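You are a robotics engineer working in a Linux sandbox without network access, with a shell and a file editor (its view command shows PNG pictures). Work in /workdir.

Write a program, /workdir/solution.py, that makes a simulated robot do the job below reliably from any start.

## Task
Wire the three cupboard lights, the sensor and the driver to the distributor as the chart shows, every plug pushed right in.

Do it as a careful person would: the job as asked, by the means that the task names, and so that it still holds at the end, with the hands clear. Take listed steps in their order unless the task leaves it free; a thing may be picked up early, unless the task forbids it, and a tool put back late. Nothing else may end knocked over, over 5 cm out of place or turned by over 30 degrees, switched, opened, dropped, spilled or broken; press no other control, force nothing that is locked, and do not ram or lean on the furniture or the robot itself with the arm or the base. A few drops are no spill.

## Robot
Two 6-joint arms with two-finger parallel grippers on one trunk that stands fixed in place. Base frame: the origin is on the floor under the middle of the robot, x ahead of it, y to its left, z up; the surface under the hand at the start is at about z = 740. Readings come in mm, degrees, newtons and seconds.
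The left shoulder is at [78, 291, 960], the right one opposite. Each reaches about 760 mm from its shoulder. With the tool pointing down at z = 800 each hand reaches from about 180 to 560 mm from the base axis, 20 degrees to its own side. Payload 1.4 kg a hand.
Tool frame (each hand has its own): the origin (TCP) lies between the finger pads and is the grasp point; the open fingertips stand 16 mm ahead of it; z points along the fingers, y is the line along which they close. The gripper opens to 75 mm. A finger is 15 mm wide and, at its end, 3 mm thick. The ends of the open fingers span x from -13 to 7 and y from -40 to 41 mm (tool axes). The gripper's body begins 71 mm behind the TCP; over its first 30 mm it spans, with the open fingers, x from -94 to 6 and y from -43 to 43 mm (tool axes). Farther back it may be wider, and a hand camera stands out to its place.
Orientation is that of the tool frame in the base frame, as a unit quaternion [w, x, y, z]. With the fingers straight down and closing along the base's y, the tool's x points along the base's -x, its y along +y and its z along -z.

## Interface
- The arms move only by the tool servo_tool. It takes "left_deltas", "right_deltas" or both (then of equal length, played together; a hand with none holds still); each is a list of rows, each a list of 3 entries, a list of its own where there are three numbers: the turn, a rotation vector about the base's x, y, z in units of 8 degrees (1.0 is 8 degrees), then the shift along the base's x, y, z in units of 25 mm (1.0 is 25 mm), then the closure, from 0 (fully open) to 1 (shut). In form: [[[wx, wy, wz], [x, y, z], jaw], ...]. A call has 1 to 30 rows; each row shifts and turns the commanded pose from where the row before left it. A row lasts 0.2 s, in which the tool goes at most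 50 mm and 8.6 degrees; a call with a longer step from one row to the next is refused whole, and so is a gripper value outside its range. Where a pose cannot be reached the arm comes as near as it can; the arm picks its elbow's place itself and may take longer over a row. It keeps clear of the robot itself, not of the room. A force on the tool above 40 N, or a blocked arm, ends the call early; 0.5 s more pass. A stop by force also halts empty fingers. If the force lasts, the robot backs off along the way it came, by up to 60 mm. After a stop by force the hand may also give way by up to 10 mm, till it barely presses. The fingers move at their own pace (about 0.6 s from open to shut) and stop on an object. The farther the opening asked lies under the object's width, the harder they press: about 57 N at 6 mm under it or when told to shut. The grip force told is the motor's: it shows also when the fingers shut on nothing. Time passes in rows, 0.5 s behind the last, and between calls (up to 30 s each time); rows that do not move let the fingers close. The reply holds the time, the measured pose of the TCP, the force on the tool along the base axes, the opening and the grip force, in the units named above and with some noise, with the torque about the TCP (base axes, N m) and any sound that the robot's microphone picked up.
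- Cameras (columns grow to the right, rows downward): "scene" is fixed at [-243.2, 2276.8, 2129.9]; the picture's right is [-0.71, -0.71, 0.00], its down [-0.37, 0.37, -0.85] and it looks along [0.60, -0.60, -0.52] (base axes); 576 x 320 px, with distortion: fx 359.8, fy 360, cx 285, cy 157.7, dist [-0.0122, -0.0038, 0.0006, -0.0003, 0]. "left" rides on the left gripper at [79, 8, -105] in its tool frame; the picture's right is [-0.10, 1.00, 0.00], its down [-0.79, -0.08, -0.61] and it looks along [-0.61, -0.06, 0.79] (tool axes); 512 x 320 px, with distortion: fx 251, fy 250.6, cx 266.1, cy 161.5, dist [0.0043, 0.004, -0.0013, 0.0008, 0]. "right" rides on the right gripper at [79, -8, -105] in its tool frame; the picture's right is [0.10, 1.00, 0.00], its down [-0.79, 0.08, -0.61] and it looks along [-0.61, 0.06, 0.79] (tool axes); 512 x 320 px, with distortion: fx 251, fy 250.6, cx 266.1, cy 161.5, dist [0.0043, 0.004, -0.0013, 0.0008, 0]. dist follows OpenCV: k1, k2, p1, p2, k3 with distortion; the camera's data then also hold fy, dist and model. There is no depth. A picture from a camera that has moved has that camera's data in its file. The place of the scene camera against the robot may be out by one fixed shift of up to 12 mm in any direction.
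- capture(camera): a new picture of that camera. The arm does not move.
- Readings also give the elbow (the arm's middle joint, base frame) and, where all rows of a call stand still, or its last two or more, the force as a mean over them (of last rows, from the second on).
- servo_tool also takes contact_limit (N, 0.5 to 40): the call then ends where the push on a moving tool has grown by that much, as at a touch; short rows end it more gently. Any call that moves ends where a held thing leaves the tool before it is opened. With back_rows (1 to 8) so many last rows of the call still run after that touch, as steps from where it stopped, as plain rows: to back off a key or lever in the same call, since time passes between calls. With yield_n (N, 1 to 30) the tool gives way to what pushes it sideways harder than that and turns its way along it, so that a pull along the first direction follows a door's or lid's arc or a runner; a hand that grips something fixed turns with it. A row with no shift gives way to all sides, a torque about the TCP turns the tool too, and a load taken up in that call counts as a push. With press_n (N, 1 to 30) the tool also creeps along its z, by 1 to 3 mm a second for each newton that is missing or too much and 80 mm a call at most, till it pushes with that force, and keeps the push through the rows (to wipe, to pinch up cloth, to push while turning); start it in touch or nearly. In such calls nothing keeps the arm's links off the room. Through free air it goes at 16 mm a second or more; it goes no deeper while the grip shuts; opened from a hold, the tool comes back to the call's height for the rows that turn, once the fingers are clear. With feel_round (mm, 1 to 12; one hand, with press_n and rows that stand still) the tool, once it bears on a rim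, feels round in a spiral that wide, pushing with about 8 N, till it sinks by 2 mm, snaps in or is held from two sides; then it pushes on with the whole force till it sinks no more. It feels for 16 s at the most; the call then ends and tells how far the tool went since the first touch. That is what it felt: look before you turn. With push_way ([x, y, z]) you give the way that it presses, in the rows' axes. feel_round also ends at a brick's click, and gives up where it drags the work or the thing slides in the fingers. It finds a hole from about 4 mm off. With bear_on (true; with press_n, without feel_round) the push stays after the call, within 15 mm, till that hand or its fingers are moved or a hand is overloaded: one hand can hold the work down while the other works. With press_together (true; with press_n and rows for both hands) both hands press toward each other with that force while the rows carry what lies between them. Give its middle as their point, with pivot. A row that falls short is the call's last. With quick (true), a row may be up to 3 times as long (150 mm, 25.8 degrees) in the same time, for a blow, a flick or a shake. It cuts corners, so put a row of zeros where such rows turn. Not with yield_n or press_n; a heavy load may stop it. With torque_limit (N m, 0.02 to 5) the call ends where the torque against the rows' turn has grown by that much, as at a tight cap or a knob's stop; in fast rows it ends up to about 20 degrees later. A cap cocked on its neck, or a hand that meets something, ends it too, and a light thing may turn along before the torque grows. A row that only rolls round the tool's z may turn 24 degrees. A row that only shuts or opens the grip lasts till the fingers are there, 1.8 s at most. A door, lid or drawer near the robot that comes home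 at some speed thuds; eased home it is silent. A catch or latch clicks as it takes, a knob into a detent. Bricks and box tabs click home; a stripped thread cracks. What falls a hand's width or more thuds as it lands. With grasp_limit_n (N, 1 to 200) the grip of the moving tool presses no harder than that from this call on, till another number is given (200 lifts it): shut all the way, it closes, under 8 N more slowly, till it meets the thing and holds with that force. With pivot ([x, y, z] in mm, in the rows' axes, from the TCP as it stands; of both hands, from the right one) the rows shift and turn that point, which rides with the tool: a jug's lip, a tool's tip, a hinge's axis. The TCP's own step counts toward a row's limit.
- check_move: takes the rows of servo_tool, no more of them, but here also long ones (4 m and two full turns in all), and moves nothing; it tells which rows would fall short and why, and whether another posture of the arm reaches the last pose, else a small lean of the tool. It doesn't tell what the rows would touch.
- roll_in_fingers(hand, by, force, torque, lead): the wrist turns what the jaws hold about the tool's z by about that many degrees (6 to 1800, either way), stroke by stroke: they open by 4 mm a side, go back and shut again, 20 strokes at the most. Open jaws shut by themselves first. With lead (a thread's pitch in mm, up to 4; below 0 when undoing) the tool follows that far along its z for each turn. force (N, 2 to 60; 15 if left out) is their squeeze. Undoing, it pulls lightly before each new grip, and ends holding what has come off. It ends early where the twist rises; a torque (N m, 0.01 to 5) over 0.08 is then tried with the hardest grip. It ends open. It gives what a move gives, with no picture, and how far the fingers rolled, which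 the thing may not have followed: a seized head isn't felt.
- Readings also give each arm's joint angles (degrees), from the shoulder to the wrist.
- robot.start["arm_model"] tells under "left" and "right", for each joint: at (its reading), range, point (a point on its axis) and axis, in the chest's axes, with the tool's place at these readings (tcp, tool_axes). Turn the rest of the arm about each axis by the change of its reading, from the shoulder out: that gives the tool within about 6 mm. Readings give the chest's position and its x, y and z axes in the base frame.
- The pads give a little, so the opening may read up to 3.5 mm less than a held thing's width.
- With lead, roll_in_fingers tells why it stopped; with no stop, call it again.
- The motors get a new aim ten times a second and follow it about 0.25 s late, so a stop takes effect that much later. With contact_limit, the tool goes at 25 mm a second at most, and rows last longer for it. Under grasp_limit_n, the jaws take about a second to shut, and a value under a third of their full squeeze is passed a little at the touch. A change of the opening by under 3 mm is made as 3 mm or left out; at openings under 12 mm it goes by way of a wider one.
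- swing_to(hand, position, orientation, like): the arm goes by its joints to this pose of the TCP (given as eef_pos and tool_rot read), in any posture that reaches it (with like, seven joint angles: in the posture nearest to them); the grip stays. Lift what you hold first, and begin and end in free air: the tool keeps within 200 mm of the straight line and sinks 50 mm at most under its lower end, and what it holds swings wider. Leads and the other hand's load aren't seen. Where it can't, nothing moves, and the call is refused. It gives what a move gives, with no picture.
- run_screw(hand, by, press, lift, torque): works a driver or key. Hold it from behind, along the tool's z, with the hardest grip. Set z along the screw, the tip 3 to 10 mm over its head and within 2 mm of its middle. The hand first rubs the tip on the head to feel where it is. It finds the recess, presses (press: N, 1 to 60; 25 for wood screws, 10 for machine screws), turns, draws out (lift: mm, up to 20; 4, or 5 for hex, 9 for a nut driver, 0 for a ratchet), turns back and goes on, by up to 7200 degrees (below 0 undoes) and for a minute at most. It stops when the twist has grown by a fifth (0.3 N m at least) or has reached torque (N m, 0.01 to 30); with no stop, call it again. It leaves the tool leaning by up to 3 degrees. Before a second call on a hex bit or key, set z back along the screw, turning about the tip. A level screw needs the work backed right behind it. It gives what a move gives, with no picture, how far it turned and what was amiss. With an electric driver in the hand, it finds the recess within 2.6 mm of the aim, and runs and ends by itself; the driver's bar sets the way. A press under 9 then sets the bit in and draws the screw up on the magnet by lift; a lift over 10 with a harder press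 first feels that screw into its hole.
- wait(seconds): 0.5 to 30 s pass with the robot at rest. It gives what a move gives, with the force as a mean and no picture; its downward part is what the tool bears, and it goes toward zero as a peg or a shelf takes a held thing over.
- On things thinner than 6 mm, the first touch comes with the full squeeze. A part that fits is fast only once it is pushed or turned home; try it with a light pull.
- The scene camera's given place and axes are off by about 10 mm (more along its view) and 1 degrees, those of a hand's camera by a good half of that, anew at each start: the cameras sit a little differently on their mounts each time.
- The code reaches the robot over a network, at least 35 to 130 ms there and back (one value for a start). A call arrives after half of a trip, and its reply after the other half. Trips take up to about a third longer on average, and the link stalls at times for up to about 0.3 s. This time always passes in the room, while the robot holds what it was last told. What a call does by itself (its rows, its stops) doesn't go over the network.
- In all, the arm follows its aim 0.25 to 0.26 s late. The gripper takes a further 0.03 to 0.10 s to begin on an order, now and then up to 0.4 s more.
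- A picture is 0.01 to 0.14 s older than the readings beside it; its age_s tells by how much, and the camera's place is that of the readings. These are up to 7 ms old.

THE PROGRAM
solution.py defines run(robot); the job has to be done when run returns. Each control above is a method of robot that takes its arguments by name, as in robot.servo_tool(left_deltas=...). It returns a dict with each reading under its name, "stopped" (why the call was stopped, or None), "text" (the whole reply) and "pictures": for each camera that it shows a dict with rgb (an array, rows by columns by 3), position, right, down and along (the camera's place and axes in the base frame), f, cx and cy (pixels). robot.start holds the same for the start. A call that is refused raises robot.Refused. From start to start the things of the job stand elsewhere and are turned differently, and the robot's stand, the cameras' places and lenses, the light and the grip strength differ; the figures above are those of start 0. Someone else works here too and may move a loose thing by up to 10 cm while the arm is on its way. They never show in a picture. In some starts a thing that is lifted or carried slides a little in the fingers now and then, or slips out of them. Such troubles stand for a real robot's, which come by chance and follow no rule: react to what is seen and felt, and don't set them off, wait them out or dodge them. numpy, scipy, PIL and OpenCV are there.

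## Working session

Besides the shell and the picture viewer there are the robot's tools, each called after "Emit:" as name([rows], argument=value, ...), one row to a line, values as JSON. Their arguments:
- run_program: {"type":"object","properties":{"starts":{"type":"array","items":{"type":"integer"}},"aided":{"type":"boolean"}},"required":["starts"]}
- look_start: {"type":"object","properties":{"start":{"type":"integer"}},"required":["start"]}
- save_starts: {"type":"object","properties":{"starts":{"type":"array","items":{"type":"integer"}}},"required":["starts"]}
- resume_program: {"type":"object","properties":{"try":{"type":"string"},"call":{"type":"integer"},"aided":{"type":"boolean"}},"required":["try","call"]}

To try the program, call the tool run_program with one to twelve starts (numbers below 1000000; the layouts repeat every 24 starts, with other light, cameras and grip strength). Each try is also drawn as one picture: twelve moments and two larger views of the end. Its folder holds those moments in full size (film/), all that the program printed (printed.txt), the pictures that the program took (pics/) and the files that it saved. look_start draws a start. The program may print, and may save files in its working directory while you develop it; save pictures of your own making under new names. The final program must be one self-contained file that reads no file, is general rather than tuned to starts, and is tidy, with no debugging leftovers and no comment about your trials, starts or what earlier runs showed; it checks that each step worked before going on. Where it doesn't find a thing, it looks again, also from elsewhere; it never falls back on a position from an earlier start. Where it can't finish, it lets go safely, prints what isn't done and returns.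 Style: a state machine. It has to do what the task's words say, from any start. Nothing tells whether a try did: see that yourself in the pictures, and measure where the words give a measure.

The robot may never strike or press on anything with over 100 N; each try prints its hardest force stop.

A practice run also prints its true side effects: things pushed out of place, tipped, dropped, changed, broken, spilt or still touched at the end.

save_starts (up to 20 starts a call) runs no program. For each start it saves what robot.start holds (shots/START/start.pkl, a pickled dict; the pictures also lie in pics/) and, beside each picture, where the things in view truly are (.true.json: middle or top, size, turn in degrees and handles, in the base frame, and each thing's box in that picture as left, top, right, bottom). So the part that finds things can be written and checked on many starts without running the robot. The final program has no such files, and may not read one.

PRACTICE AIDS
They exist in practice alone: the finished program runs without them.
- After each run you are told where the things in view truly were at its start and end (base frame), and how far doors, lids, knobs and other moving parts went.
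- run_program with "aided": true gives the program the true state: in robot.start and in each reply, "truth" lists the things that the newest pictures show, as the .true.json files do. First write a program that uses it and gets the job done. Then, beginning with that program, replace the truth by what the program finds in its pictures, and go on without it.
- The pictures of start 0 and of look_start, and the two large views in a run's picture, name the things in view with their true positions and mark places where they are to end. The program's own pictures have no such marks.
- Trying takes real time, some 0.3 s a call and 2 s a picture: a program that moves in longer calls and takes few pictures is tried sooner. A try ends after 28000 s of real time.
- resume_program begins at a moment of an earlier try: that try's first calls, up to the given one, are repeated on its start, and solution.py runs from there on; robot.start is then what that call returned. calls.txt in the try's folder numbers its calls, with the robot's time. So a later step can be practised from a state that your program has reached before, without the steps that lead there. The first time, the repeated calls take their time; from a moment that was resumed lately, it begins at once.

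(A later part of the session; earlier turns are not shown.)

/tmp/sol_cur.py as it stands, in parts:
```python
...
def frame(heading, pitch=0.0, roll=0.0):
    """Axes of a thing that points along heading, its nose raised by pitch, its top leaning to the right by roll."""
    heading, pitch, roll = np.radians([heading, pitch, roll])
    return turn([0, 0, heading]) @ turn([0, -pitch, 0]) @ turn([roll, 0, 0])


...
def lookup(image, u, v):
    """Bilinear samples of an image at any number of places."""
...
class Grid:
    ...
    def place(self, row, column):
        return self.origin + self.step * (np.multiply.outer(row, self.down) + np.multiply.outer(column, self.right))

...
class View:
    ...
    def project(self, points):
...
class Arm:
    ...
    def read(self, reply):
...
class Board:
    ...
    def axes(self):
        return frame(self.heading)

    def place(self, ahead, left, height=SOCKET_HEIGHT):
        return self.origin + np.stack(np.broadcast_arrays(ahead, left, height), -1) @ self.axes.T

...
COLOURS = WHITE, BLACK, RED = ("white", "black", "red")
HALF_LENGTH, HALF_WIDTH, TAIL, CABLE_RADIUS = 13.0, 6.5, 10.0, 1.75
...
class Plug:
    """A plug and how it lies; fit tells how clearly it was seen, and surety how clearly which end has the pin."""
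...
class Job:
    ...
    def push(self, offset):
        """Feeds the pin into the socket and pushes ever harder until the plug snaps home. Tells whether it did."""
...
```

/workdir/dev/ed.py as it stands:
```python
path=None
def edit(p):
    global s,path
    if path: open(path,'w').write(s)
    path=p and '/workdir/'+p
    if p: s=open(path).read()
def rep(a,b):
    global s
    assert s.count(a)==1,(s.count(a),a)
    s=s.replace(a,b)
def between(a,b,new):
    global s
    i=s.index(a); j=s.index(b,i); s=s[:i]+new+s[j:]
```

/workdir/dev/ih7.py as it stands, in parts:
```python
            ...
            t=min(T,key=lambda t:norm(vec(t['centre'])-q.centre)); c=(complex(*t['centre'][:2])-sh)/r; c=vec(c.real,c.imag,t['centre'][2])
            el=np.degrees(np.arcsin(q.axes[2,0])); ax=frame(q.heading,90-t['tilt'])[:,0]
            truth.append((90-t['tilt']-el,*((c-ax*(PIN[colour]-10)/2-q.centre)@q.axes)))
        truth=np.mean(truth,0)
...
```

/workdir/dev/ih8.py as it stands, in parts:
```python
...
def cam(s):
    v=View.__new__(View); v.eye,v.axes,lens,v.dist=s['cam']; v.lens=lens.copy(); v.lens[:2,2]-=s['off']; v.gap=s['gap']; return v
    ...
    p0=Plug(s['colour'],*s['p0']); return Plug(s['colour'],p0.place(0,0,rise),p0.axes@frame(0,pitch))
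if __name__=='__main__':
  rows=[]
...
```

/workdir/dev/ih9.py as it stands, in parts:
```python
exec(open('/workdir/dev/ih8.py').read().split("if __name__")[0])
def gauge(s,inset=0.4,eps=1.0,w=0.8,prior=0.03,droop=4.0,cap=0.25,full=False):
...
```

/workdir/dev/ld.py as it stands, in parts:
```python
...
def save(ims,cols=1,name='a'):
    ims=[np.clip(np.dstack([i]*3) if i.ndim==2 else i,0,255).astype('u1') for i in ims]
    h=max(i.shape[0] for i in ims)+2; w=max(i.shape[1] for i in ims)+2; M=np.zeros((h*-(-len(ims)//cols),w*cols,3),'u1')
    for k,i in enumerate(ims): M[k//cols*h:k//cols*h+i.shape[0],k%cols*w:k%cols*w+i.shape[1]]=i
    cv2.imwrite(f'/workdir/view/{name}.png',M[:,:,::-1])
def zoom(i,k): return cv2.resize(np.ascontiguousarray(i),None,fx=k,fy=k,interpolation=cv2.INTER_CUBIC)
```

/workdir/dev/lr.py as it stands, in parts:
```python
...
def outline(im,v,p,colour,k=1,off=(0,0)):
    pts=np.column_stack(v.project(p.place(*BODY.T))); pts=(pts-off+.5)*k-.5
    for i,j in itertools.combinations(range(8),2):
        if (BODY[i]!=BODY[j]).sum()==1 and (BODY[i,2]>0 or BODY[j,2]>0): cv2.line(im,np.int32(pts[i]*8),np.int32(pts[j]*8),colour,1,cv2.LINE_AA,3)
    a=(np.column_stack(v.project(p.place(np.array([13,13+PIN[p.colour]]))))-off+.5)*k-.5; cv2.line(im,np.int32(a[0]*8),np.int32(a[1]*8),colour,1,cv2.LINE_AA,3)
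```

```bash
cd /workdir; sed -i "s/frame(q.heading,90-t\['tilt'\])/frame(q.heading,t['tilt']-90)/; s/truth.append((90-t\['tilt'\]-el/truth.append((t['tilt']-90-el/" dev/ih7.py; python3 dev/ih7.py | grep -v "^030"
```

```text
312
white 65 fit pitch,rise; true pitch,along,left,up [-1.    0.75 -0.03 -0.3   0.2  -0.17] [1.48 0.74 0.23 1.41 0.48 0.48]
black 21 fit pitch,rise; true pitch,along,left,up [-6.    1.5  -0.28  0.06  0.16 -0.18] [1.48 1.11 0.62 1.2  0.37 0.48]
red 10 fit pitch,rise; true pitch,along,left,up [-5.5   1.12 -0.13  0.33  0.59  0.03] [2.22 2.59 0.19 2.24 0.48 0.34]
144 602 black 12.0 True (-10.0, 2.5) [-5.   0.6  0.2  0.9]
146 591 black 12.2 False (3.0, 7.75) [-34.5  -1.2   0.4  10.7]
146 620 black 11.9 False (-24.0, 6.25) [-71.6  -2.9   0.3  12.7]
146 680 black 12.2 True (-16.0, 7.0) [-24.    0.8  -0.    8.8]
148 286 white 11.9 True (-2.0, -0.5) [-0.3 -2.7  0.3 -0.2]
157 232 white 11.9 True (1.0, -1.0) [-0.1 -2.8  1.3 -0.2]
157 647 red 12.2 True (-8.0, 2.75) [-0.1  4.2  1.  -0.1]
160 320 white 12.0 True (4.0, -0.5) [ 0.3 -3.5  0.4  0.1]
160 506 white 12.0 False (-18.0, 6.25) [ 0.1 -2.9 -0.2 -0.1]
160 536 white 12.0 False (-13.0, 0.75) [19.  -5.3  0.1  1.8]
160 730 black 12.0 False (-15.0, 4.5) [-9.6  0.3  1.1  2.4]
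161 652 red 12.2 True (-7.0, 4.25) [0.6 5.1 0.4 1.2]
164 342 white 16.3 True (0.0, 2.5) [ 0.2 -0.5  0.2  2.3]
164 701 black 11.8 False (-6.0, 3.0) [-0.1  4.9  0.  -0.2]
164 718 black 11.8 False (-2.0, 4.75) [9.7 5.2 0.  0.8]
164 848 red 11.8 False (0.0, -1.5) [-0.  -3.7 -0.2 -0.3]
164 881 red 12.0 True (-3.0, -2.0) [-1.4 -3.8  0.2  0.1]
165 517 black 12.0 True (-7.0, 2.0) [ 0.3  2.9  0.6 -0.5]
167 228 white 12.2 True (-4.0, 3.75) [-0.3  2.8  0.8  1.1]
167 668 red 12.5 True (-9.0, 3.0) [-4.1  3.3  1.8  2.2]
```

```bash
cd /workdir
cat > dev/ih10.py <<'E'
exec(open('/workdir/dev/ih8.py').read().split("if __name__")[0])
def edges(s,pitch,along,rise,rng=np.arange(-4,4.01,.1)):
    view=cam(s); plug=Plug(s['colour'],*s['p0']); paint=s['paint']; light=np.log(np.mean(s['rgb'],0).astype('f4').mean(2)+10)
    eye=complex(*((view.eye-plug.centre)@plug.axes)[::2]); lefts=np.arange(-4.5,4.6,1.0)
    def shade(image,c,offset,lefts=lefts):
        edge=c*np.exp(1j*np.radians(pitch))+along+1j*rise-eye
        p=eye+edge*(1.0+1j*offset[:,None]/np.abs(edge)); return lookup(image,*view.project(plug.place(p.real,lefts,p.imag)))
    e1=(shade(paint,13+6.5j,rng-1)-shade(paint,13+6.5j,rng+1)).mean(1)
    e3=np.sort(shade(paint,-13-6.5j,rng+1)-shade(paint,-13-6.5j,rng-1),1)[:,-3:].mean(1)
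    a,b,c=[shade(light,-13+6.5j,rng+o).mean(1) for o in (2.,0,-2.)]; e2=2*b-a-c
    return [rng[e.argmax()] for e in (e1,e2,e3)],[e.max() for e in (e1,e2,e3)]
if __name__=='__main__':
  for col in COLOURS:
    A=[]
    for s in S:
        if s['truth'] is not None and s['colour']==col and s['gap']<15 and abs(s['truth'][0])<1:
            o,h=edges(s,0,s['truth'][1],0); A.append((*o,o[0]-o[1],o[0]-o[2],o[1]-o[2],*h,np.degrees(np.arctan2(s['eye'][2],-s['eye'][0]))))
    A=np.array(A); print(col,len(A),'\n e1 e2 e3 | 1-2 1-3 2-3 | heights | alpha\n',np.median(A,0).round(2),'\n',(1.48*np.median(abs(A-np.median(A,0)),0)).round(2),'\n',np.percentile(A,5,0).round(2),'\n',np.percentile(A,95,0).round(2))
    if col==WHITE:
        for lo,hi in ((0,25),(25,33),(33,40),(40,60)):
            B=A[(A[:,-1]>lo)&(A[:,-1]<=hi)]; print('   alpha',lo,hi,len(B),np.median(B,0).round(2) if len(B) else '')
E
python3 dev/ih10.py
```

```text
white 64 
 e1 e2 e3 | 1-2 1-3 2-3 | heights | alpha
 [ 0.   -0.2   1.4   0.3  -1.3  -1.6   0.44  0.56  0.52 29.25] 
 [0.44 0.59 0.52 0.37 0.44 0.44 0.07 0.13 0.1  2.06] 
 [-0.68 -0.9  -2.78 -0.3  -2.09 -2.2   0.23  0.36  0.3  23.02] 
 [ 1.7   1.06  2.3   0.97  3.5   3.41  0.54  0.79  0.67 44.39]
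   alpha 0 25 5 [-0.3  -0.6   1.3   0.6  -1.4  -2.    0.47  0.52  0.6  22.7 ]
   alpha 25 33 48 [ 0.   -0.25  1.4   0.3  -1.4  -1.6   0.45  0.56  0.53 29.02]
   alpha 33 40 6 [ 0.85  0.3   1.95  0.7  -0.65 -1.15  0.32  0.58  0.34 37.31]
   alpha 40 60 5 [ 1.3   0.8  -2.9   0.8   3.5   3.7   0.24  0.52  0.32 46.03]
black 13 
 e1 e2 e3 | 1-2 1-3 2-3 | heights | alpha
 [-0.4   0.    2.   -0.4  -2.6  -2.1   0.64  0.78  0.61 29.15] 
 [0.3  0.3  0.44 0.15 0.3  0.44 0.04 0.11 0.08 1.17] 
 [-0.92 -0.52 -0.06 -1.62 -3.   -2.72  0.53  0.27  0.45 27.85] 
 [-0.08  1.28  2.6  -0.2  -0.22  1.42  0.72  1.    0.73 31.65]
red 9 
 e1 e2 e3 | 1-2 1-3 2-3 | heights | alpha
 [-0.7  -0.3   1.5  -0.6  -2.4  -1.9   0.8   0.95  0.99 28.66] 
 [0.74 0.59 0.59 0.3  0.15 0.15 0.04 0.11 0.01 0.64] 
 [-1.3  -0.66  1.08 -0.76 -2.7  -2.06  0.58  0.66  0.95 27.59] 
 [ 0.24  0.62  2.68 -0.06 -1.9  -1.58  0.88  1.04  0.99 30.32]
```

```bash
cd /workdir; cat > dev/ih11.py <<'E'
exec(open('/workdir/dev/ih8.py').read().split("if __name__")[0])
def gauge(s,w2=1.0,w3=0.5,cap=0.3,jump=0.12,full=False):
    view=cam(s); plug=Plug(s['colour'],*s['p0']); paint=s['paint']; light=np.log(np.mean(s['rgb'],0).astype('f4').mean(2)+10)
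    eye=complex(*((view.eye-plug.centre)@plug.axes)[::2])
    pitch,along,slip=[each.ravel() for each in np.meshgrid(np.arange(-40.0,31.0),np.arange(-7.0,7.1,0.5),np.arange(-2.,2.1,1.))]
    rise=0.25*np.maximum(-pitch,0)+0.12*np.maximum(pitch,0)+slip*(0.35+0.06*abs(pitch))
    lefts=np.arange(-4.5,4.6,1.0)
    height=np.full(len(lefts),HALF_WIDTH) if view.gap<15.0 else math.sqrt(2.0)*HALF_WIDTH-np.abs(lefts)
    rise=rise+height.max()-HALF_WIDTH
    i1=0.0 if s['colour']==WHITE else 0.35
    corners=np.array([-(HALF_LENGTH-1.2)-1j*(height-1.2),-HALF_LENGTH+1j*height,HALF_LENGTH-1.2-1j*(height-1.2),HALF_LENGTH-i1+1j*(height-i1)])
    rays=corners*np.exp(1j*np.radians(pitch))[:,None,None]+(along+1j*rise)[:,None,None]-eye
    def shade(image,edge,offset):
        p=eye+edge*(1.0+1j*offset/np.abs(edge)); return lookup(image,*view.project(plug.place(p.real,lefts,p.imag)))
    def steps(way):
        edge=np.take_along_axis(rays,(way*np.angle(-rays/eye)).argmax(1)[:,None],1)[:,0]
        return shade(paint,edge,-way)-shade(paint,edge,way)
    a,b,c=[shade(light,rays[:,1],-0.15+o).mean(1) for o in (2.0,0,-2.0)]
    ridge=(np.minimum(b-a,cap)+np.minimum(b-c,cap))/cap/2
    parts=np.array([steps(1).mean(1),np.sort(steps(-1),1)[:,-3:].mean(1),ridge])
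    fit=parts[0]+w3*parts[1]+w2*0.5*ridge
    cost=jump*(1-np.exp(-(pitch/1.5)**2))+0.003*abs(pitch)+0.02*slip**2+0.02*(along/2)**2
    best=(fit-cost).argmax()
    return pitch[best],along[best],rise[best],parts[:,best]
if __name__=='__main__':
  kw=eval('dict('+' '.join(sys.argv[1:])+')'); E=[]; n=0
  for s in S:
    g=gauge(s,**kw); t=s['truth']
    if t is not None: E.append((g[0]-t[0],g[1]-t[1],g[2]-t[3]))
    if g[0] or (t is not None and abs(t[0])>3) or not s['ok']: print(s['name'][-3:],s['k'],s['colour'],s['gap'],'ok' if s['ok'] else 'X ','a%.0f'%np.degrees(np.arctan2(s['eye'][2],-s['eye'][0])),s['fit'],'->',np.round(g[:3],1),g[3].round(2),'' if t is None else ('TRUE',t[[0,1,3]].round(1)))
  E=np.array(E); print(np.median(E,0),1.48*np.median(abs(E-np.median(E,0)),0),np.percentile(abs(E),95,0))
E
python3 dev/ih11.py
```

```text
100 266 white 11.9 ok a23 (1.0, 1.0) -> [ 1.  -0.5  0.1] [0.41 0.68 0.58] 
100 542 white 12.2 X  a47 (-21.0, 7.0) -> [0.  0.5 0. ] [0.09 0.26 0.84] 
100 568 white 11.9 X  a47 (-17.0, 6.25) -> [28.   2.   5.4] [0.23 0.38 0.72] 
100 590 white 11.9 X  a47 (-20.0, 5.75) -> [ 1.  -0.5  0.1] [0.09 0.25 0.75] 
100 615 white 11.9 X  a47 (-5.0, 0.5) -> [ 0. -1.  0.] [0.15 0.31 0.73] 
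100 822 black 11.9 X  a31 (-22.0, 4.5) -> [12.  -3.5  0.4] [0.55 0.5  1.  ] 
101 145 white 11.8 ok a22 (-3.0, 0.75) -> [-15.   -2.5   3.8] [0.5  0.17 0.7 ] 
103 338 white 12.2 ok a33 (1.0, 4.0) -> [5.  3.5 1.2] [0.47 0.6  0.5 ] 
103 389 white 11.9 ok a21 (-3.0, 2.75) -> [1.  1.5 0.5] [0.4  0.4  0.73] 
105 331 white 12.2 ok a27 (0.0, 1.25) -> [1.  0.  0.1] [0.4  0.42 0.7 ] 
105 501 black 11.9 ok a28 (-7.0, 0.5) -> [-29.    1.    3.1] [0.49 0.56 0.67] 
109 186 white 12.0 ok a30 (0.0, 0.75) -> [ 1.  -0.5  0.1] [0.53 0.58 0.58] 
109 609 red 12.0 ok a32 (-8.0, 1.0) -> [-1.  -0.5  0.2] [0.83 0.93 0.94] 
110 201 white 12.0 ok a29 (1.0, -0.25) -> [ 1.  -2.5  0.1] [0.54 0.59 0.65] 
110 255 white 12.2 X  a44 (5.0, -1.25) -> [ 0.  -1.5  0. ] [0.23 0.24 0.71] 
110 391 white 12.0 X  a31 (14.0, -0.75) -> [0. 1. 0.] [0.38 0.25 0.66] 
110 414 white 12.0 X  a31 (11.0, -1.0) -> [0.  0.5 0. ] [0.35 0.24 0.65] 
110 646 black 11.8 ok a29 (-7.0, 0.0) -> [-1.  -1.5 -0.2] [0.59 0.57 0.83] 
110 741 red 12.2 ok a31 (-8.0, 1.0) -> [-1.  -0.5  0.2] [0.86 0.88 1.  ] 
110 838 red 11.7 ok a20 (1.0, -0.25) -> [-11.    0.    2.8] [0.   0.   0.76] 
111 338 white 12.0 X  a43 (4.0, 1.5) -> [0. 2. 0.] [0.17 0.06 0.82] 
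111 596 black 12.0 ok a28 (-6.0, 1.0) -> [-1.   1.  -0.2] [0.59 0.65 0.57] 
111 645 red 12.0 ok a28 (-9.0, 0.75) -> [-1.  -0.5 -0.2] [0.77 0.77 0.95] 
111 741 red 12.0 ok a22 (3.0, -1.0) -> [-13.    0.    3.2] [0.   0.   0.77] 
112 544 black 11.7 X  a23 (-7.0, 3.25) -> [-13.    0.5   4.4] [0.55 0.25 0.42] 
112 561 black 11.7 X  a23 (-1.0, 4.5) -> [15.   1.   1.8] [0.6  0.17 0.32] 
112 581 black 11.7 X  a23 (-4.0, 5.0) -> [7.  2.5 2.4] [0.5  0.42 0.57] 
112 596 black 11.7 X  a23 (-24.0, 7.25) -> [10.   3.   2.2] [0.64 0.39 0.29] 
112 736 black 12.0 X  a46 (-10.0, 2.5) -> [0.  1.5 0. ] [0.58 0.45 0.92] 
112 755 black 12.0 ok a46 (-7.0, 2.0) -> [-1.   1.   0.2] [0.59 0.46 0.95] 
113 340 white 12.2 X  a23 (-4.0, 4.0) -> [0.  6.5 0.7] [0.35 0.54 0.79] 
113 357 white 11.8 X  a23 (-11.0, 4.75) -> [28.   1.5  5.4] [0.51 0.54 0.95] 
113 379 white 11.8 X  a23 (-5.0, 1.5) -> [-5.  -0.5  1.2] [0.19 0.44 0.26] 
113 409 white 12.2 X  a23 (1.0, 4.5) -> [-11.    0.    2.8] [0.01 0.23 0.79] 
113 465 white 12.2 ok a20 (5.0, 2.0) -> [7.  1.  0.8] [0.43 0.36 0.73] 
113 712 black 11.8 X  a22 (-5.0, 0.75) -> [ 0. -1.  0.] [0.68 0.48 0.88] 
t99 216 white 12.0 ok a30 (0.0, 2.0) -> [1.  1.  0.5] [0.51 0.52 0.64] 
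t99 262 white 12.0 ok a30 (0.0, 1.75) -> [1.  1.  0.1] [0.45 0.62 0.67] 
t99 536 black 12.0 ok a30 (-9.0, 2.25) -> [-1.   2.   0.2] [0.55 0.67 0.94] 
120 218 white 12.2 X  a30 (-1.0, 1.75) -> [1.  0.5 0.5] [0.5  0.51 0.49] 
120 286 white 12.2 ok a22 (-1.0, 1.75) -> [1.  1.5 0.1] [0.58 0.66 0.46] 
120 338 white 12.2 ok a30 (0.0, 0.5) -> [ 1.  -1.   0.1] [0.53 0.55 0.62] 
121 733 black 12.0 X  a45 (-16.0, 4.0) -> [0.  2.5 0. ] [0.38 0.24 1.  ] 
121 759 black 12.0 X  a45 (-21.0, 7.5) -> [5.  3.  0.6] [0.41 0.34 1.  ] 
124 420 white 12.2 ok a40 (-7.0, 4.0) -> [-1.   3.   0.2] [0.44 0.37 0.68] 
124 478 white 12.2 X  a47 (-2.0, 3.5) -> [0.  2.5 0. ] [0.17 0.15 0.77] 
124 555 black 12.2 X  a32 (-9.0, 5.5) -> [-10.    4.    3.4] [0.51 0.35 0.26] 
124 578 black 12.2 X  a32 (-9.0, 1.0) -> [-29.    4.   11.4] [0.4  0.61 0.43] 
124 640 black 12.2 X  a32 (-28.0, 7.0) -> [0.  2.5 0. ] [0.59 0.47 1.  ] 
126 576 black 12.1 ok a28 (-8.0, 2.0) -> [-1.   2.   0.2] [0.57 0.62 0.54] 
126 623 black 12.0 ok a28 (-10.0, 3.75) -> [-4.  3.  1.] [0.61 0.67 0.5 ] 
128 140 white 11.9 ok a22 (-1.0, 0.75) -> [ 1.  -1.   0.1] [0.54 0.64 0.28] 
128 566 black 12.2 X  a30 (-3.0, 1.0) -> [0.  0.5 0. ] [0.14 0.68 1.  ] 
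128 584 black 11.9 X  a30 (8.0, -1.25) -> [0. 0. 0.] [0.69 0.48 0.99] 
140 665 black 12.2 X  a30 (-11.0, 5.0) -> [0.  5.5 0.3] [0.67 0.52 0.38] 
140 683 black 11.9 X  a30 (-6.0, 7.5) -> [9.  4.5 2.9] [0.66 0.36 0.65] 
140 778 red 12.2 ok a30 (-14.0, 3.25) -> [-11.   -0.5   2.8] [0.54 0.98 0.91] 
141 239 white 12.1 ok a21 (-1.0, 1.0) -> [1.  0.  0.1] [0.48 0.56 0.39] 
142 581 black 11.7 ok a22 (-8.0, 2.0) -> [-3.   0.5  0.8] [ 0.59  0.68 -0.04] 
144 602 black 12.0 ok a29 (-10.0, 2.5) -> [-4.  1.  1.] [0.69 0.6  0.97] ('TRUE', array([-5. ,  0.6,  0.9]))
146 273 white 11.9 ok a29 (-4.0, 1.25) -> [-1.   0.   0.2] [0.32 0.6  0.62] ('TRUE', array([0.3, 0.6, 0.4]))
146 591 black 12.2 X  a29 (3.0, 7.75) -> [-27.    4.   10.7] [0.5  0.63 0.41] ('TRUE', array([-34.5,  -1.2,  10.7]))
146 620 black 11.9 X  a29 (-24.0, 6.25) -> [-32.   -1.   10.3] [0.15 0.58 0.75] ('TRUE', array([-71.6,  -2.9,  12.7]))
146 680 black 12.2 ok a44 (-16.0, 7.0) -> [-23.    1.5   7.5] [0.61 0.73 1.  ] ('TRUE', array([-24. ,   0.8,   8.8]))
148 436 white 11.9 ok a38 (-5.0, 1.75) -> [0. 1. 0.] [0.43 0.46 0.65] ('TRUE', array([-3.8,  0.3, -0.1]))
154 554 black 12.0 ok a28 (-7.0, 1.5) -> [-1.   0.5  0.2] [0.69 0.61 0.51] ('TRUE', array([-2.1,  0.6,  0.6]))
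157 647 red 12.2 ok a29 (-8.0, 2.75) -> [-1.   3.   0.2] [0.77 0.94 0.96] ('TRUE', array([-0.1,  4.2, -0.1]))
158 197 white 12.1 ok a32 (2.0, 1.25) -> [1.  0.  0.1] [0.38 0.51 0.66] ('TRUE', array([ 0.3, -1.4,  1. ]))
160 320 white 12.0 ok a31 (4.0, -0.5) -> [ 1.  -2.5  0.1] [0.35 0.58 0.73] ('TRUE', array([ 0.3, -3.5,  0.1]))
160 506 white 12.0 X  a46 (-18.0, 6.25) -> [ 0.  -0.5  0. ] [0.17 0.19 0.62] ('TRUE', array([ 0.1, -2.9, -0.1]))
160 536 white 12.0 X  a46 (-13.0, 0.75) -> [23.  -2.   2.8] [0.12 0.36 0.62] ('TRUE', array([19. , -5.3,  1.8]))
160 730 black 12.0 X  a31 (-15.0, 4.5) -> [-7.   2.   1.8] [0.4  0.5  0.79] ('TRUE', array([-9.6,  0.3,  2.4]))
160 747 black 12.0 ok a31 (-8.0, 7.0) -> [5.  6.  1.9] [0.41 0.42 0.91] ('TRUE', array([2.2, 0.1, 4.2]))
161 180 white 11.9 ok a30 (-1.0, 2.25) -> [1.  2.  0.1] [0.5  0.65 0.66] ('TRUE', array([-0.1,  1.2,  0.1]))
161 652 red 12.2 ok a27 (-7.0, 4.25) -> [1.  5.5 0.5] [0.81 0.96 1.  ] ('TRUE', array([0.6, 5.1, 1.2]))
164 701 black 11.8 X  a29 (-6.0, 3.0) -> [0.  3.5 0.3] [0.64 0.45 0.16] ('TRUE', array([-0.1,  4.9, -0.2]))
164 718 black 11.8 X  a29 (-2.0, 4.75) -> [7.  4.  1.6] [0.57 0.39 0.6 ] ('TRUE', array([9.7, 5.2, 0.8]))
164 848 red 11.8 X  a29 (0.0, -1.5) -> [ 0.  -3.5 -0.3] [0.47 0.99 0.87] ('TRUE', array([-0. , -3.7, -0.3]))
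165 567 black 12.0 ok a29 (-7.0, 0.75) -> [-1.   0.   0.2] [0.58 0.61 0.97] ('TRUE', array([-2.8, -1.4,  1.5]))
167 228 white 12.2 ok a30 (-4.0, 3.75) -> [1.  3.5 0.5] [0.44 0.5  0.81] ('TRUE', array([-0.3,  2.8,  1.1]))
167 668 red 12.5 ok a31 (-9.0, 3.0) -> [-5.   2.   1.2] [0.58 0.98 1.  ] ('TRUE', array([-4.1,  3.3,  2.2]))
[ 0.11 -0.11  0.09] [0.35 0.94 0.51] [2.66 2.32 1.19]
```

```bash
cd /workdir; cat > dev/ih12.py <<'E'
exec(open('/workdir/dev/ih11.py').read().split("if __name__=='__main__':\n  kw")[0])
out=[]; K=4
for a in sys.argv[1:]:
    n,c=a.split(':'); s=next(s for s in S if s['name'].endswith(n) and s['k']==int(c)); g=gauge(s); v=cam(s)
    p0=Plug(s['colour'],*s['p0']); p1=Plug(s['colour'],p0.place(g[1],0,g[2]),p0.axes@frame(0,g[0])); ims=[]
    for img,draw in ((s['rgb'][0],0),(s['rgb'][1],0),(np.dstack([s['paint']*200+30]*3),1)):
        img=img.astype('f4') if draw else 255*np.clip(img/(150 if s['colour']==BLACK else 255),0,1)**.6
        im=np.ascontiguousarray(zoom(img[14:86,18:62].astype('f4'),K).clip(0,255).astype('u1'))
        if draw: outline(im,v,p1,(255,255,0),K,(18,14))
        ims.append(np.ascontiguousarray(im[::-1,::-1]))
    cv2.putText(ims[0],f"{a} {g[0]:.0f} {g[1]:.1f}",(2,14),0,.45,(0,255,255)); out.append(np.hstack(ims))
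save(out,3,'b')
E
python3 dev/ih12.py 101:145 105:501 110:838 111:741 124:555 112:544 140:665 164:701 146:591
```

```text
(no output)
```

View /workdir/view/b.png

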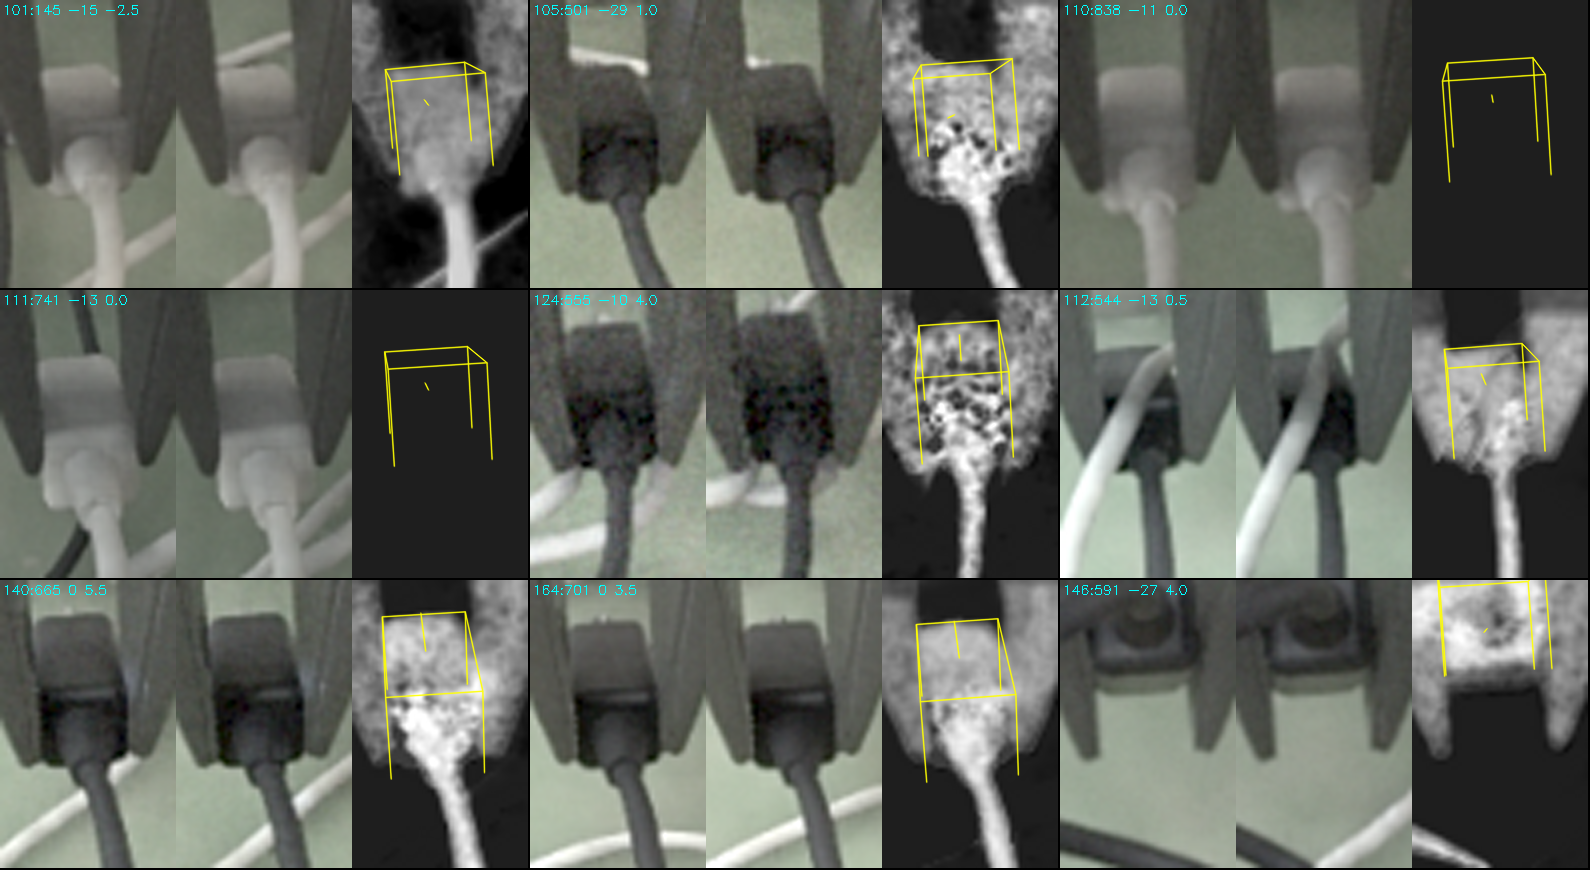

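```bash
cd /workdir; cat > /tmp/e.py <<'E'
exec(open('/workdir/dev/ed.py').read())
edit('dev/ih11.py')
rep("    parts=np.array(","    shown=np.clip(np.angle(rays[:,3]/rays[:,1]).mean(1)*abs(eye)/3.0-1.0,0,1); ridge=neutral+shown*(ridge-neutral)\n    parts=np.array(")
rep("jump=0.12,","jump=0.15,neutral=0.35,")
rep("    if g[0] or (t is not None and abs(t[0])>3) or not s['ok']:","    if abs(g[0])>1 or (t is not None and abs(t[0])>3):")
edit(None)
E
python3 /tmp/e.py; python3 dev/ih11.py
```

```text
100 568 white 11.9 X  a47 (-17.0, 6.25) -> [28.   2.   5.4] [0.23 0.38 0.72] 
103 338 white 12.2 ok a33 (1.0, 4.0) -> [5.  3.5 1.2] [0.47 0.6  0.5 ] 
105 501 black 11.9 ok a28 (-7.0, 0.5) -> [-11.   -2.    2.8] [0.56 0.56 0.2 ] 
110 838 red 11.7 ok a20 (1.0, -0.25) -> [-9.   0.   2.2] [0.   0.   0.35] 
112 561 black 11.7 X  a23 (-1.0, 4.5) -> [15.   1.   1.8] [0.6  0.17 0.32] 
112 581 black 11.7 X  a23 (-4.0, 5.0) -> [7.  2.5 2.4] [0.5  0.42 0.57] 
112 596 black 11.7 X  a23 (-24.0, 7.25) -> [10.   3.   2.2] [0.64 0.39 0.29] 
113 357 white 11.8 X  a23 (-11.0, 4.75) -> [28.   1.5  5.4] [0.51 0.54 0.95] 
113 379 white 11.8 X  a23 (-5.0, 1.5) -> [-5.  -0.5  1.2] [0.19 0.44 0.26] 
113 409 white 12.2 X  a23 (1.0, 4.5) -> [27.   1.5  5.2] [0.17 0.35 0.25] 
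113 465 white 12.2 ok a20 (5.0, 2.0) -> [7.  1.  0.8] [0.43 0.36 0.73] 
124 555 black 12.2 X  a32 (-9.0, 5.5) -> [-25.    2.    8.1] [0.51 0.57 0.35] 
124 578 black 12.2 X  a32 (-9.0, 1.0) -> [-40.   -0.5  10. ] [0.64 0.67 0.35] 
126 623 black 12.0 ok a28 (-10.0, 3.75) -> [-4.  3.  1.] [0.61 0.67 0.5 ] 
140 683 black 11.9 X  a30 (-6.0, 7.5) -> [9.  4.5 2.9] [0.66 0.36 0.65] 
140 778 red 12.2 ok a30 (-14.0, 3.25) -> [-11.   -0.5   2.8] [0.54 0.98 0.91] 
142 581 black 11.7 ok a22 (-8.0, 2.0) -> [-9.  -1.5  2.2] [0.58 0.61 0.24] 
144 602 black 12.0 ok a29 (-10.0, 2.5) -> [-4.  1.  1.] [0.69 0.6  0.97] ('TRUE', array([-5. ,  0.6,  0.9]))
146 591 black 12.2 X  a29 (3.0, 7.75) -> [-27.    1.5  10.7] [0.74 0.52 0.35] ('TRUE', array([-34.5,  -1.2,  10.7]))
146 620 black 11.9 X  a29 (-24.0, 6.25) -> [-35.   -1.5  11.2] [0.39 0.59 0.35] ('TRUE', array([-71.6,  -2.9,  12.7]))
146 680 black 12.2 ok a44 (-16.0, 7.0) -> [-23.    1.5   7.5] [0.61 0.73 1.  ] ('TRUE', array([-24. ,   0.8,   8.8]))
148 436 white 11.9 ok a38 (-5.0, 1.75) -> [0. 1. 0.] [0.43 0.46 0.65] ('TRUE', array([-3.8,  0.3, -0.1]))
160 536 white 12.0 X  a46 (-13.0, 0.75) -> [23.  -2.   2.8] [0.12 0.36 0.62] ('TRUE', array([19. , -5.3,  1.8]))
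160 730 black 12.0 X  a31 (-15.0, 4.5) -> [-7.   2.   1.8] [0.4  0.5  0.79] ('TRUE', array([-9.6,  0.3,  2.4]))
160 747 black 12.0 ok a31 (-8.0, 7.0) -> [5.  6.  1.9] [0.41 0.42 0.91] ('TRUE', array([2.2, 0.1, 4.2]))
164 718 black 11.8 X  a29 (-2.0, 4.75) -> [7.  4.  1.6] [0.57 0.39 0.6 ] ('TRUE', array([9.7, 5.2, 0.8]))
167 668 red 12.5 ok a31 (-9.0, 3.0) -> [-1.   4.   0.2] [0.54 0.97 1.  ] ('TRUE', array([-4.1,  3.3,  2.2]))
[ 0.1  -0.08  0.1 ] [0.32 0.95 0.55] [2.74 2.32 1.23]
```

```bash
cd /workdir; sed -i 's/ridge=neutral+shown\*(ridge-neutral)/ridge=shown*np.maximum(ridge-neutral,0)/' dev/ih11.py; for kw in "neutral=0.2" "neutral=0.3,jump=0.2" "neutral=0.3,jump=0.2,w3=0.8,w2=1.4"; do echo $kw; python3 dev/ih11.py $kw | grep -v "^11[23]" | cut -c1-150; done
```

```text
neutral=0.2
100 568 white 11.9 X  a47 (-17.0, 6.25) -> [28.   2.   5.4] [0.23 0.38 0.52] 
103 338 white 12.2 ok a33 (1.0, 4.0) -> [5.  3.5 1.2] [0.47 0.6  0.3 ] 
124 555 black 12.2 X  a32 (-9.0, 5.5) -> [-25.    2.    8.1] [0.51 0.57 0.  ] 
124 578 black 12.2 X  a32 (-9.0, 1.0) -> [-40.   -0.5  10. ] [0.64 0.67 0.  ] 
126 623 black 12.0 ok a28 (-10.0, 3.75) -> [-4.  3.  1.] [0.61 0.67 0.3 ] 
140 683 black 11.9 X  a30 (-6.0, 7.5) -> [9.  4.5 2.9] [0.66 0.36 0.45] 
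140 778 red 12.2 ok a30 (-14.0, 3.25) -> [-11.   -0.5   2.8] [0.54 0.98 0.71] 
142 581 black 11.7 ok a22 (-8.0, 2.0) -> [-6.  -0.5  1.5] [0.6  0.84 0.  ] 
144 602 black 12.0 ok a29 (-10.0, 2.5) -> [-4.  1.  1.] [0.69 0.6  0.77] ('TRUE', array([-5. ,  0.6,  0.9]))
146 591 black 12.2 X  a29 (3.0, 7.75) -> [-27.    1.5  10.7] [0.74 0.52 0.  ] ('TRUE', array([-34.5,  -1.2,  10.7]))
146 620 black 11.9 X  a29 (-24.0, 6.25) -> [-35.   -1.5  11.2] [0.39 0.59 0.  ] ('TRUE', array([-71.6,  -2.9,  12.7]))
146 680 black 12.2 ok a44 (-16.0, 7.0) -> [-23.    1.5   7.5] [0.61 0.73 0.8 ] ('TRUE', array([-24. ,   0.8,   8.8]))
148 436 white 11.9 ok a38 (-5.0, 1.75) -> [0. 1. 0.] [0.43 0.46 0.45] ('TRUE', array([-3.8,  0.3, -0.1]))
160 536 white 12.0 X  a46 (-13.0, 0.75) -> [23.  -2.   2.8] [0.12 0.36 0.42] ('TRUE', array([19. , -5.3,  1.8]))
160 730 black 12.0 X  a31 (-15.0, 4.5) -> [-7.   2.   1.8] [0.4  0.5  0.59] ('TRUE', array([-9.6,  0.3,  2.4]))
160 747 black 12.0 ok a31 (-8.0, 7.0) -> [5.  6.  1.9] [0.41 0.42 0.71] ('TRUE', array([2.2, 0.1, 4.2]))
164 718 black 11.8 X  a29 (-2.0, 4.75) -> [7.  4.  1.6] [0.57 0.39 0.4 ] ('TRUE', array([9.7, 5.2, 0.8]))
167 668 red 12.5 ok a31 (-9.0, 3.0) -> [-1.   4.   0.2] [0.54 0.97 0.8 ] ('TRUE', array([-4.1,  3.3,  2.2]))
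[ 0.1  -0.08  0.1 ] [0.32 0.95 0.55] [2.74 2.32 1.23]
neutral=0.3,jump=0.2
100 568 white 11.9 X  a47 (-17.0, 6.25) -> [28.   2.   5.4] [0.23 0.38 0.42] 
103 338 white 12.2 ok a33 (1.0, 4.0) -> [5.  3.5 1.2] [0.47 0.6  0.2 ] 
124 578 black 12.2 X  a32 (-9.0, 1.0) -> [-40.   -0.5  10. ] [0.64 0.67 0.  ] 
140 683 black 11.9 X  a30 (-6.0, 7.5) -> [9.  4.5 2.9] [0.66 0.36 0.35] 
140 778 red 12.2 ok a30 (-14.0, 3.25) -> [-11.   -0.5   2.8] [0.54 0.98 0.61] 
144 602 black 12.0 ok a29 (-10.0, 2.5) -> [-4.  1.  1.] [0.69 0.6  0.67] ('TRUE', array([-5. ,  0.6,  0.9]))
146 591 black 12.2 X  a29 (3.0, 7.75) -> [-27.    1.5  10.7] [0.74 0.52 0.  ] ('TRUE', array([-34.5,  -1.2,  10.7]))
146 620 black 11.9 X  a29 (-24.0, 6.25) -> [-35.   -1.5  11.2] [0.39 0.59 0.  ] ('TRUE', array([-71.6,  -2.9,  12.7]))
146 680 black 12.2 ok a44 (-16.0, 7.0) -> [-23.    1.5   7.5] [0.61 0.73 0.7 ] ('TRUE', array([-24. ,   0.8,   8.8]))
148 436 white 11.9 ok a38 (-5.0, 1.75) -> [0. 1. 0.] [0.43 0.46 0.35] ('TRUE', array([-3.8,  0.3, -0.1]))
160 536 white 12.0 X  a46 (-13.0, 0.75) -> [0. 1. 0.] [0.02 0.4  0.  ] ('TRUE', array([19. , -5.3,  1.8]))
160 730 black 12.0 X  a31 (-15.0, 4.5) -> [-7.   2.   1.8] [0.4  0.5  0.49] ('TRUE', array([-9.6,  0.3,  2.4]))
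160 747 black 12.0 ok a31 (-8.0, 7.0) -> [5.  6.  1.9] [0.41 0.42 0.61] ('TRUE', array([2.2, 0.1, 4.2]))
164 718 black 11.8 X  a29 (-2.0, 4.75) -> [7.  4.  1.6] [0.57 0.39 0.3 ] ('TRUE', array([9.7, 5.2, 0.8]))
167 668 red 12.5 ok a31 (-9.0, 3.0) -> [-1.   4.   0.2] [0.54 0.97 0.7 ] ('TRUE', array([-4.1,  3.3,  2.2]))
[ 0.07 -0.08  0.09] [0.31 0.95 0.55] [2.74 2.32 1.26]
neutral=0.3,jump=0.2,w3=0.8,w2=1.4
100 568 white 11.9 X  a47 (-17.0, 6.25) -> [28.   2.   5.4] [0.23 0.38 0.42] 
100 822 black 11.9 X  a31 (-22.0, 4.5) -> [12.  -3.5  0.4] [0.55 0.5  0.7 ] 
103 338 white 12.2 ok a33 (1.0, 4.0) -> [4.  3.5 1.1] [0.45 0.61 0.21] 
124 578 black 12.2 X  a32 (-9.0, 1.0) -> [-40.   -0.5  10. ] [0.64 0.67 0.  ] 
126 623 black 12.0 ok a28 (-10.0, 3.75) -> [-3.   4.   0.8] [0.6  0.71 0.22] 
140 683 black 11.9 X  a30 (-6.0, 7.5) -> [9.  4.5 2.9] [0.66 0.36 0.35] 
140 778 red 12.2 ok a30 (-14.0, 3.25) -> [-11.   -0.5   2.8] [0.54 0.98 0.61] 
142 581 black 11.7 ok a22 (-8.0, 2.0) -> [-6.  -0.5  1.5] [0.6  0.84 0.  ] 
144 602 black 12.0 ok a29 (-10.0, 2.5) -> [-4.  1.  1.] [0.69 0.6  0.67] ('TRUE', array([-5. ,  0.6,  0.9]))
146 591 black 12.2 X  a29 (3.0, 7.75) -> [-27.    1.5  10.7] [0.74 0.52 0.  ] ('TRUE', array([-34.5,  -1.2,  10.7]))
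146 620 black 11.9 X  a29 (-24.0, 6.25) -> [-35.   -1.5  11.2] [0.39 0.59 0.  ] ('TRUE', array([-71.6,  -2.9,  12.7]))
146 680 black 12.2 ok a44 (-16.0, 7.0) -> [-23.    1.5   7.5] [0.61 0.73 0.7 ] ('TRUE', array([-24. ,   0.8,   8.8]))
148 436 white 11.9 ok a38 (-5.0, 1.75) -> [0. 1. 0.] [0.43 0.46 0.35] ('TRUE', array([-3.8,  0.3, -0.1]))
160 536 white 12.0 X  a46 (-13.0, 0.75) -> [27.  -1.5  3.2] [0.1  0.39 0.33] ('TRUE', array([19. , -5.3,  1.8]))
160 730 black 12.0 X  a31 (-15.0, 4.5) -> [-6.   3.   1.5] [0.4  0.54 0.49] ('TRUE', array([-9.6,  0.3,  2.4]))
160 747 black 12.0 ok a31 (-8.0, 7.0) -> [5.  6.  1.9] [0.41 0.42 0.61] ('TRUE', array([2.2, 0.1, 4.2]))
164 718 black 11.8 X  a29 (-2.0, 4.75) -> [7.  4.  1.6] [0.57 0.39 0.3 ] ('TRUE', array([9.7, 5.2, 0.8]))
167 668 red 12.5 ok a31 (-9.0, 3.0) -> [-1.   4.   0.2] [0.54 0.97 0.7 ] ('TRUE', array([-4.1,  3.3,  2.2]))
[ 0.1  -0.04  0.1 ] [0.31 0.99 0.51] [3.03 2.59 1.26]
```

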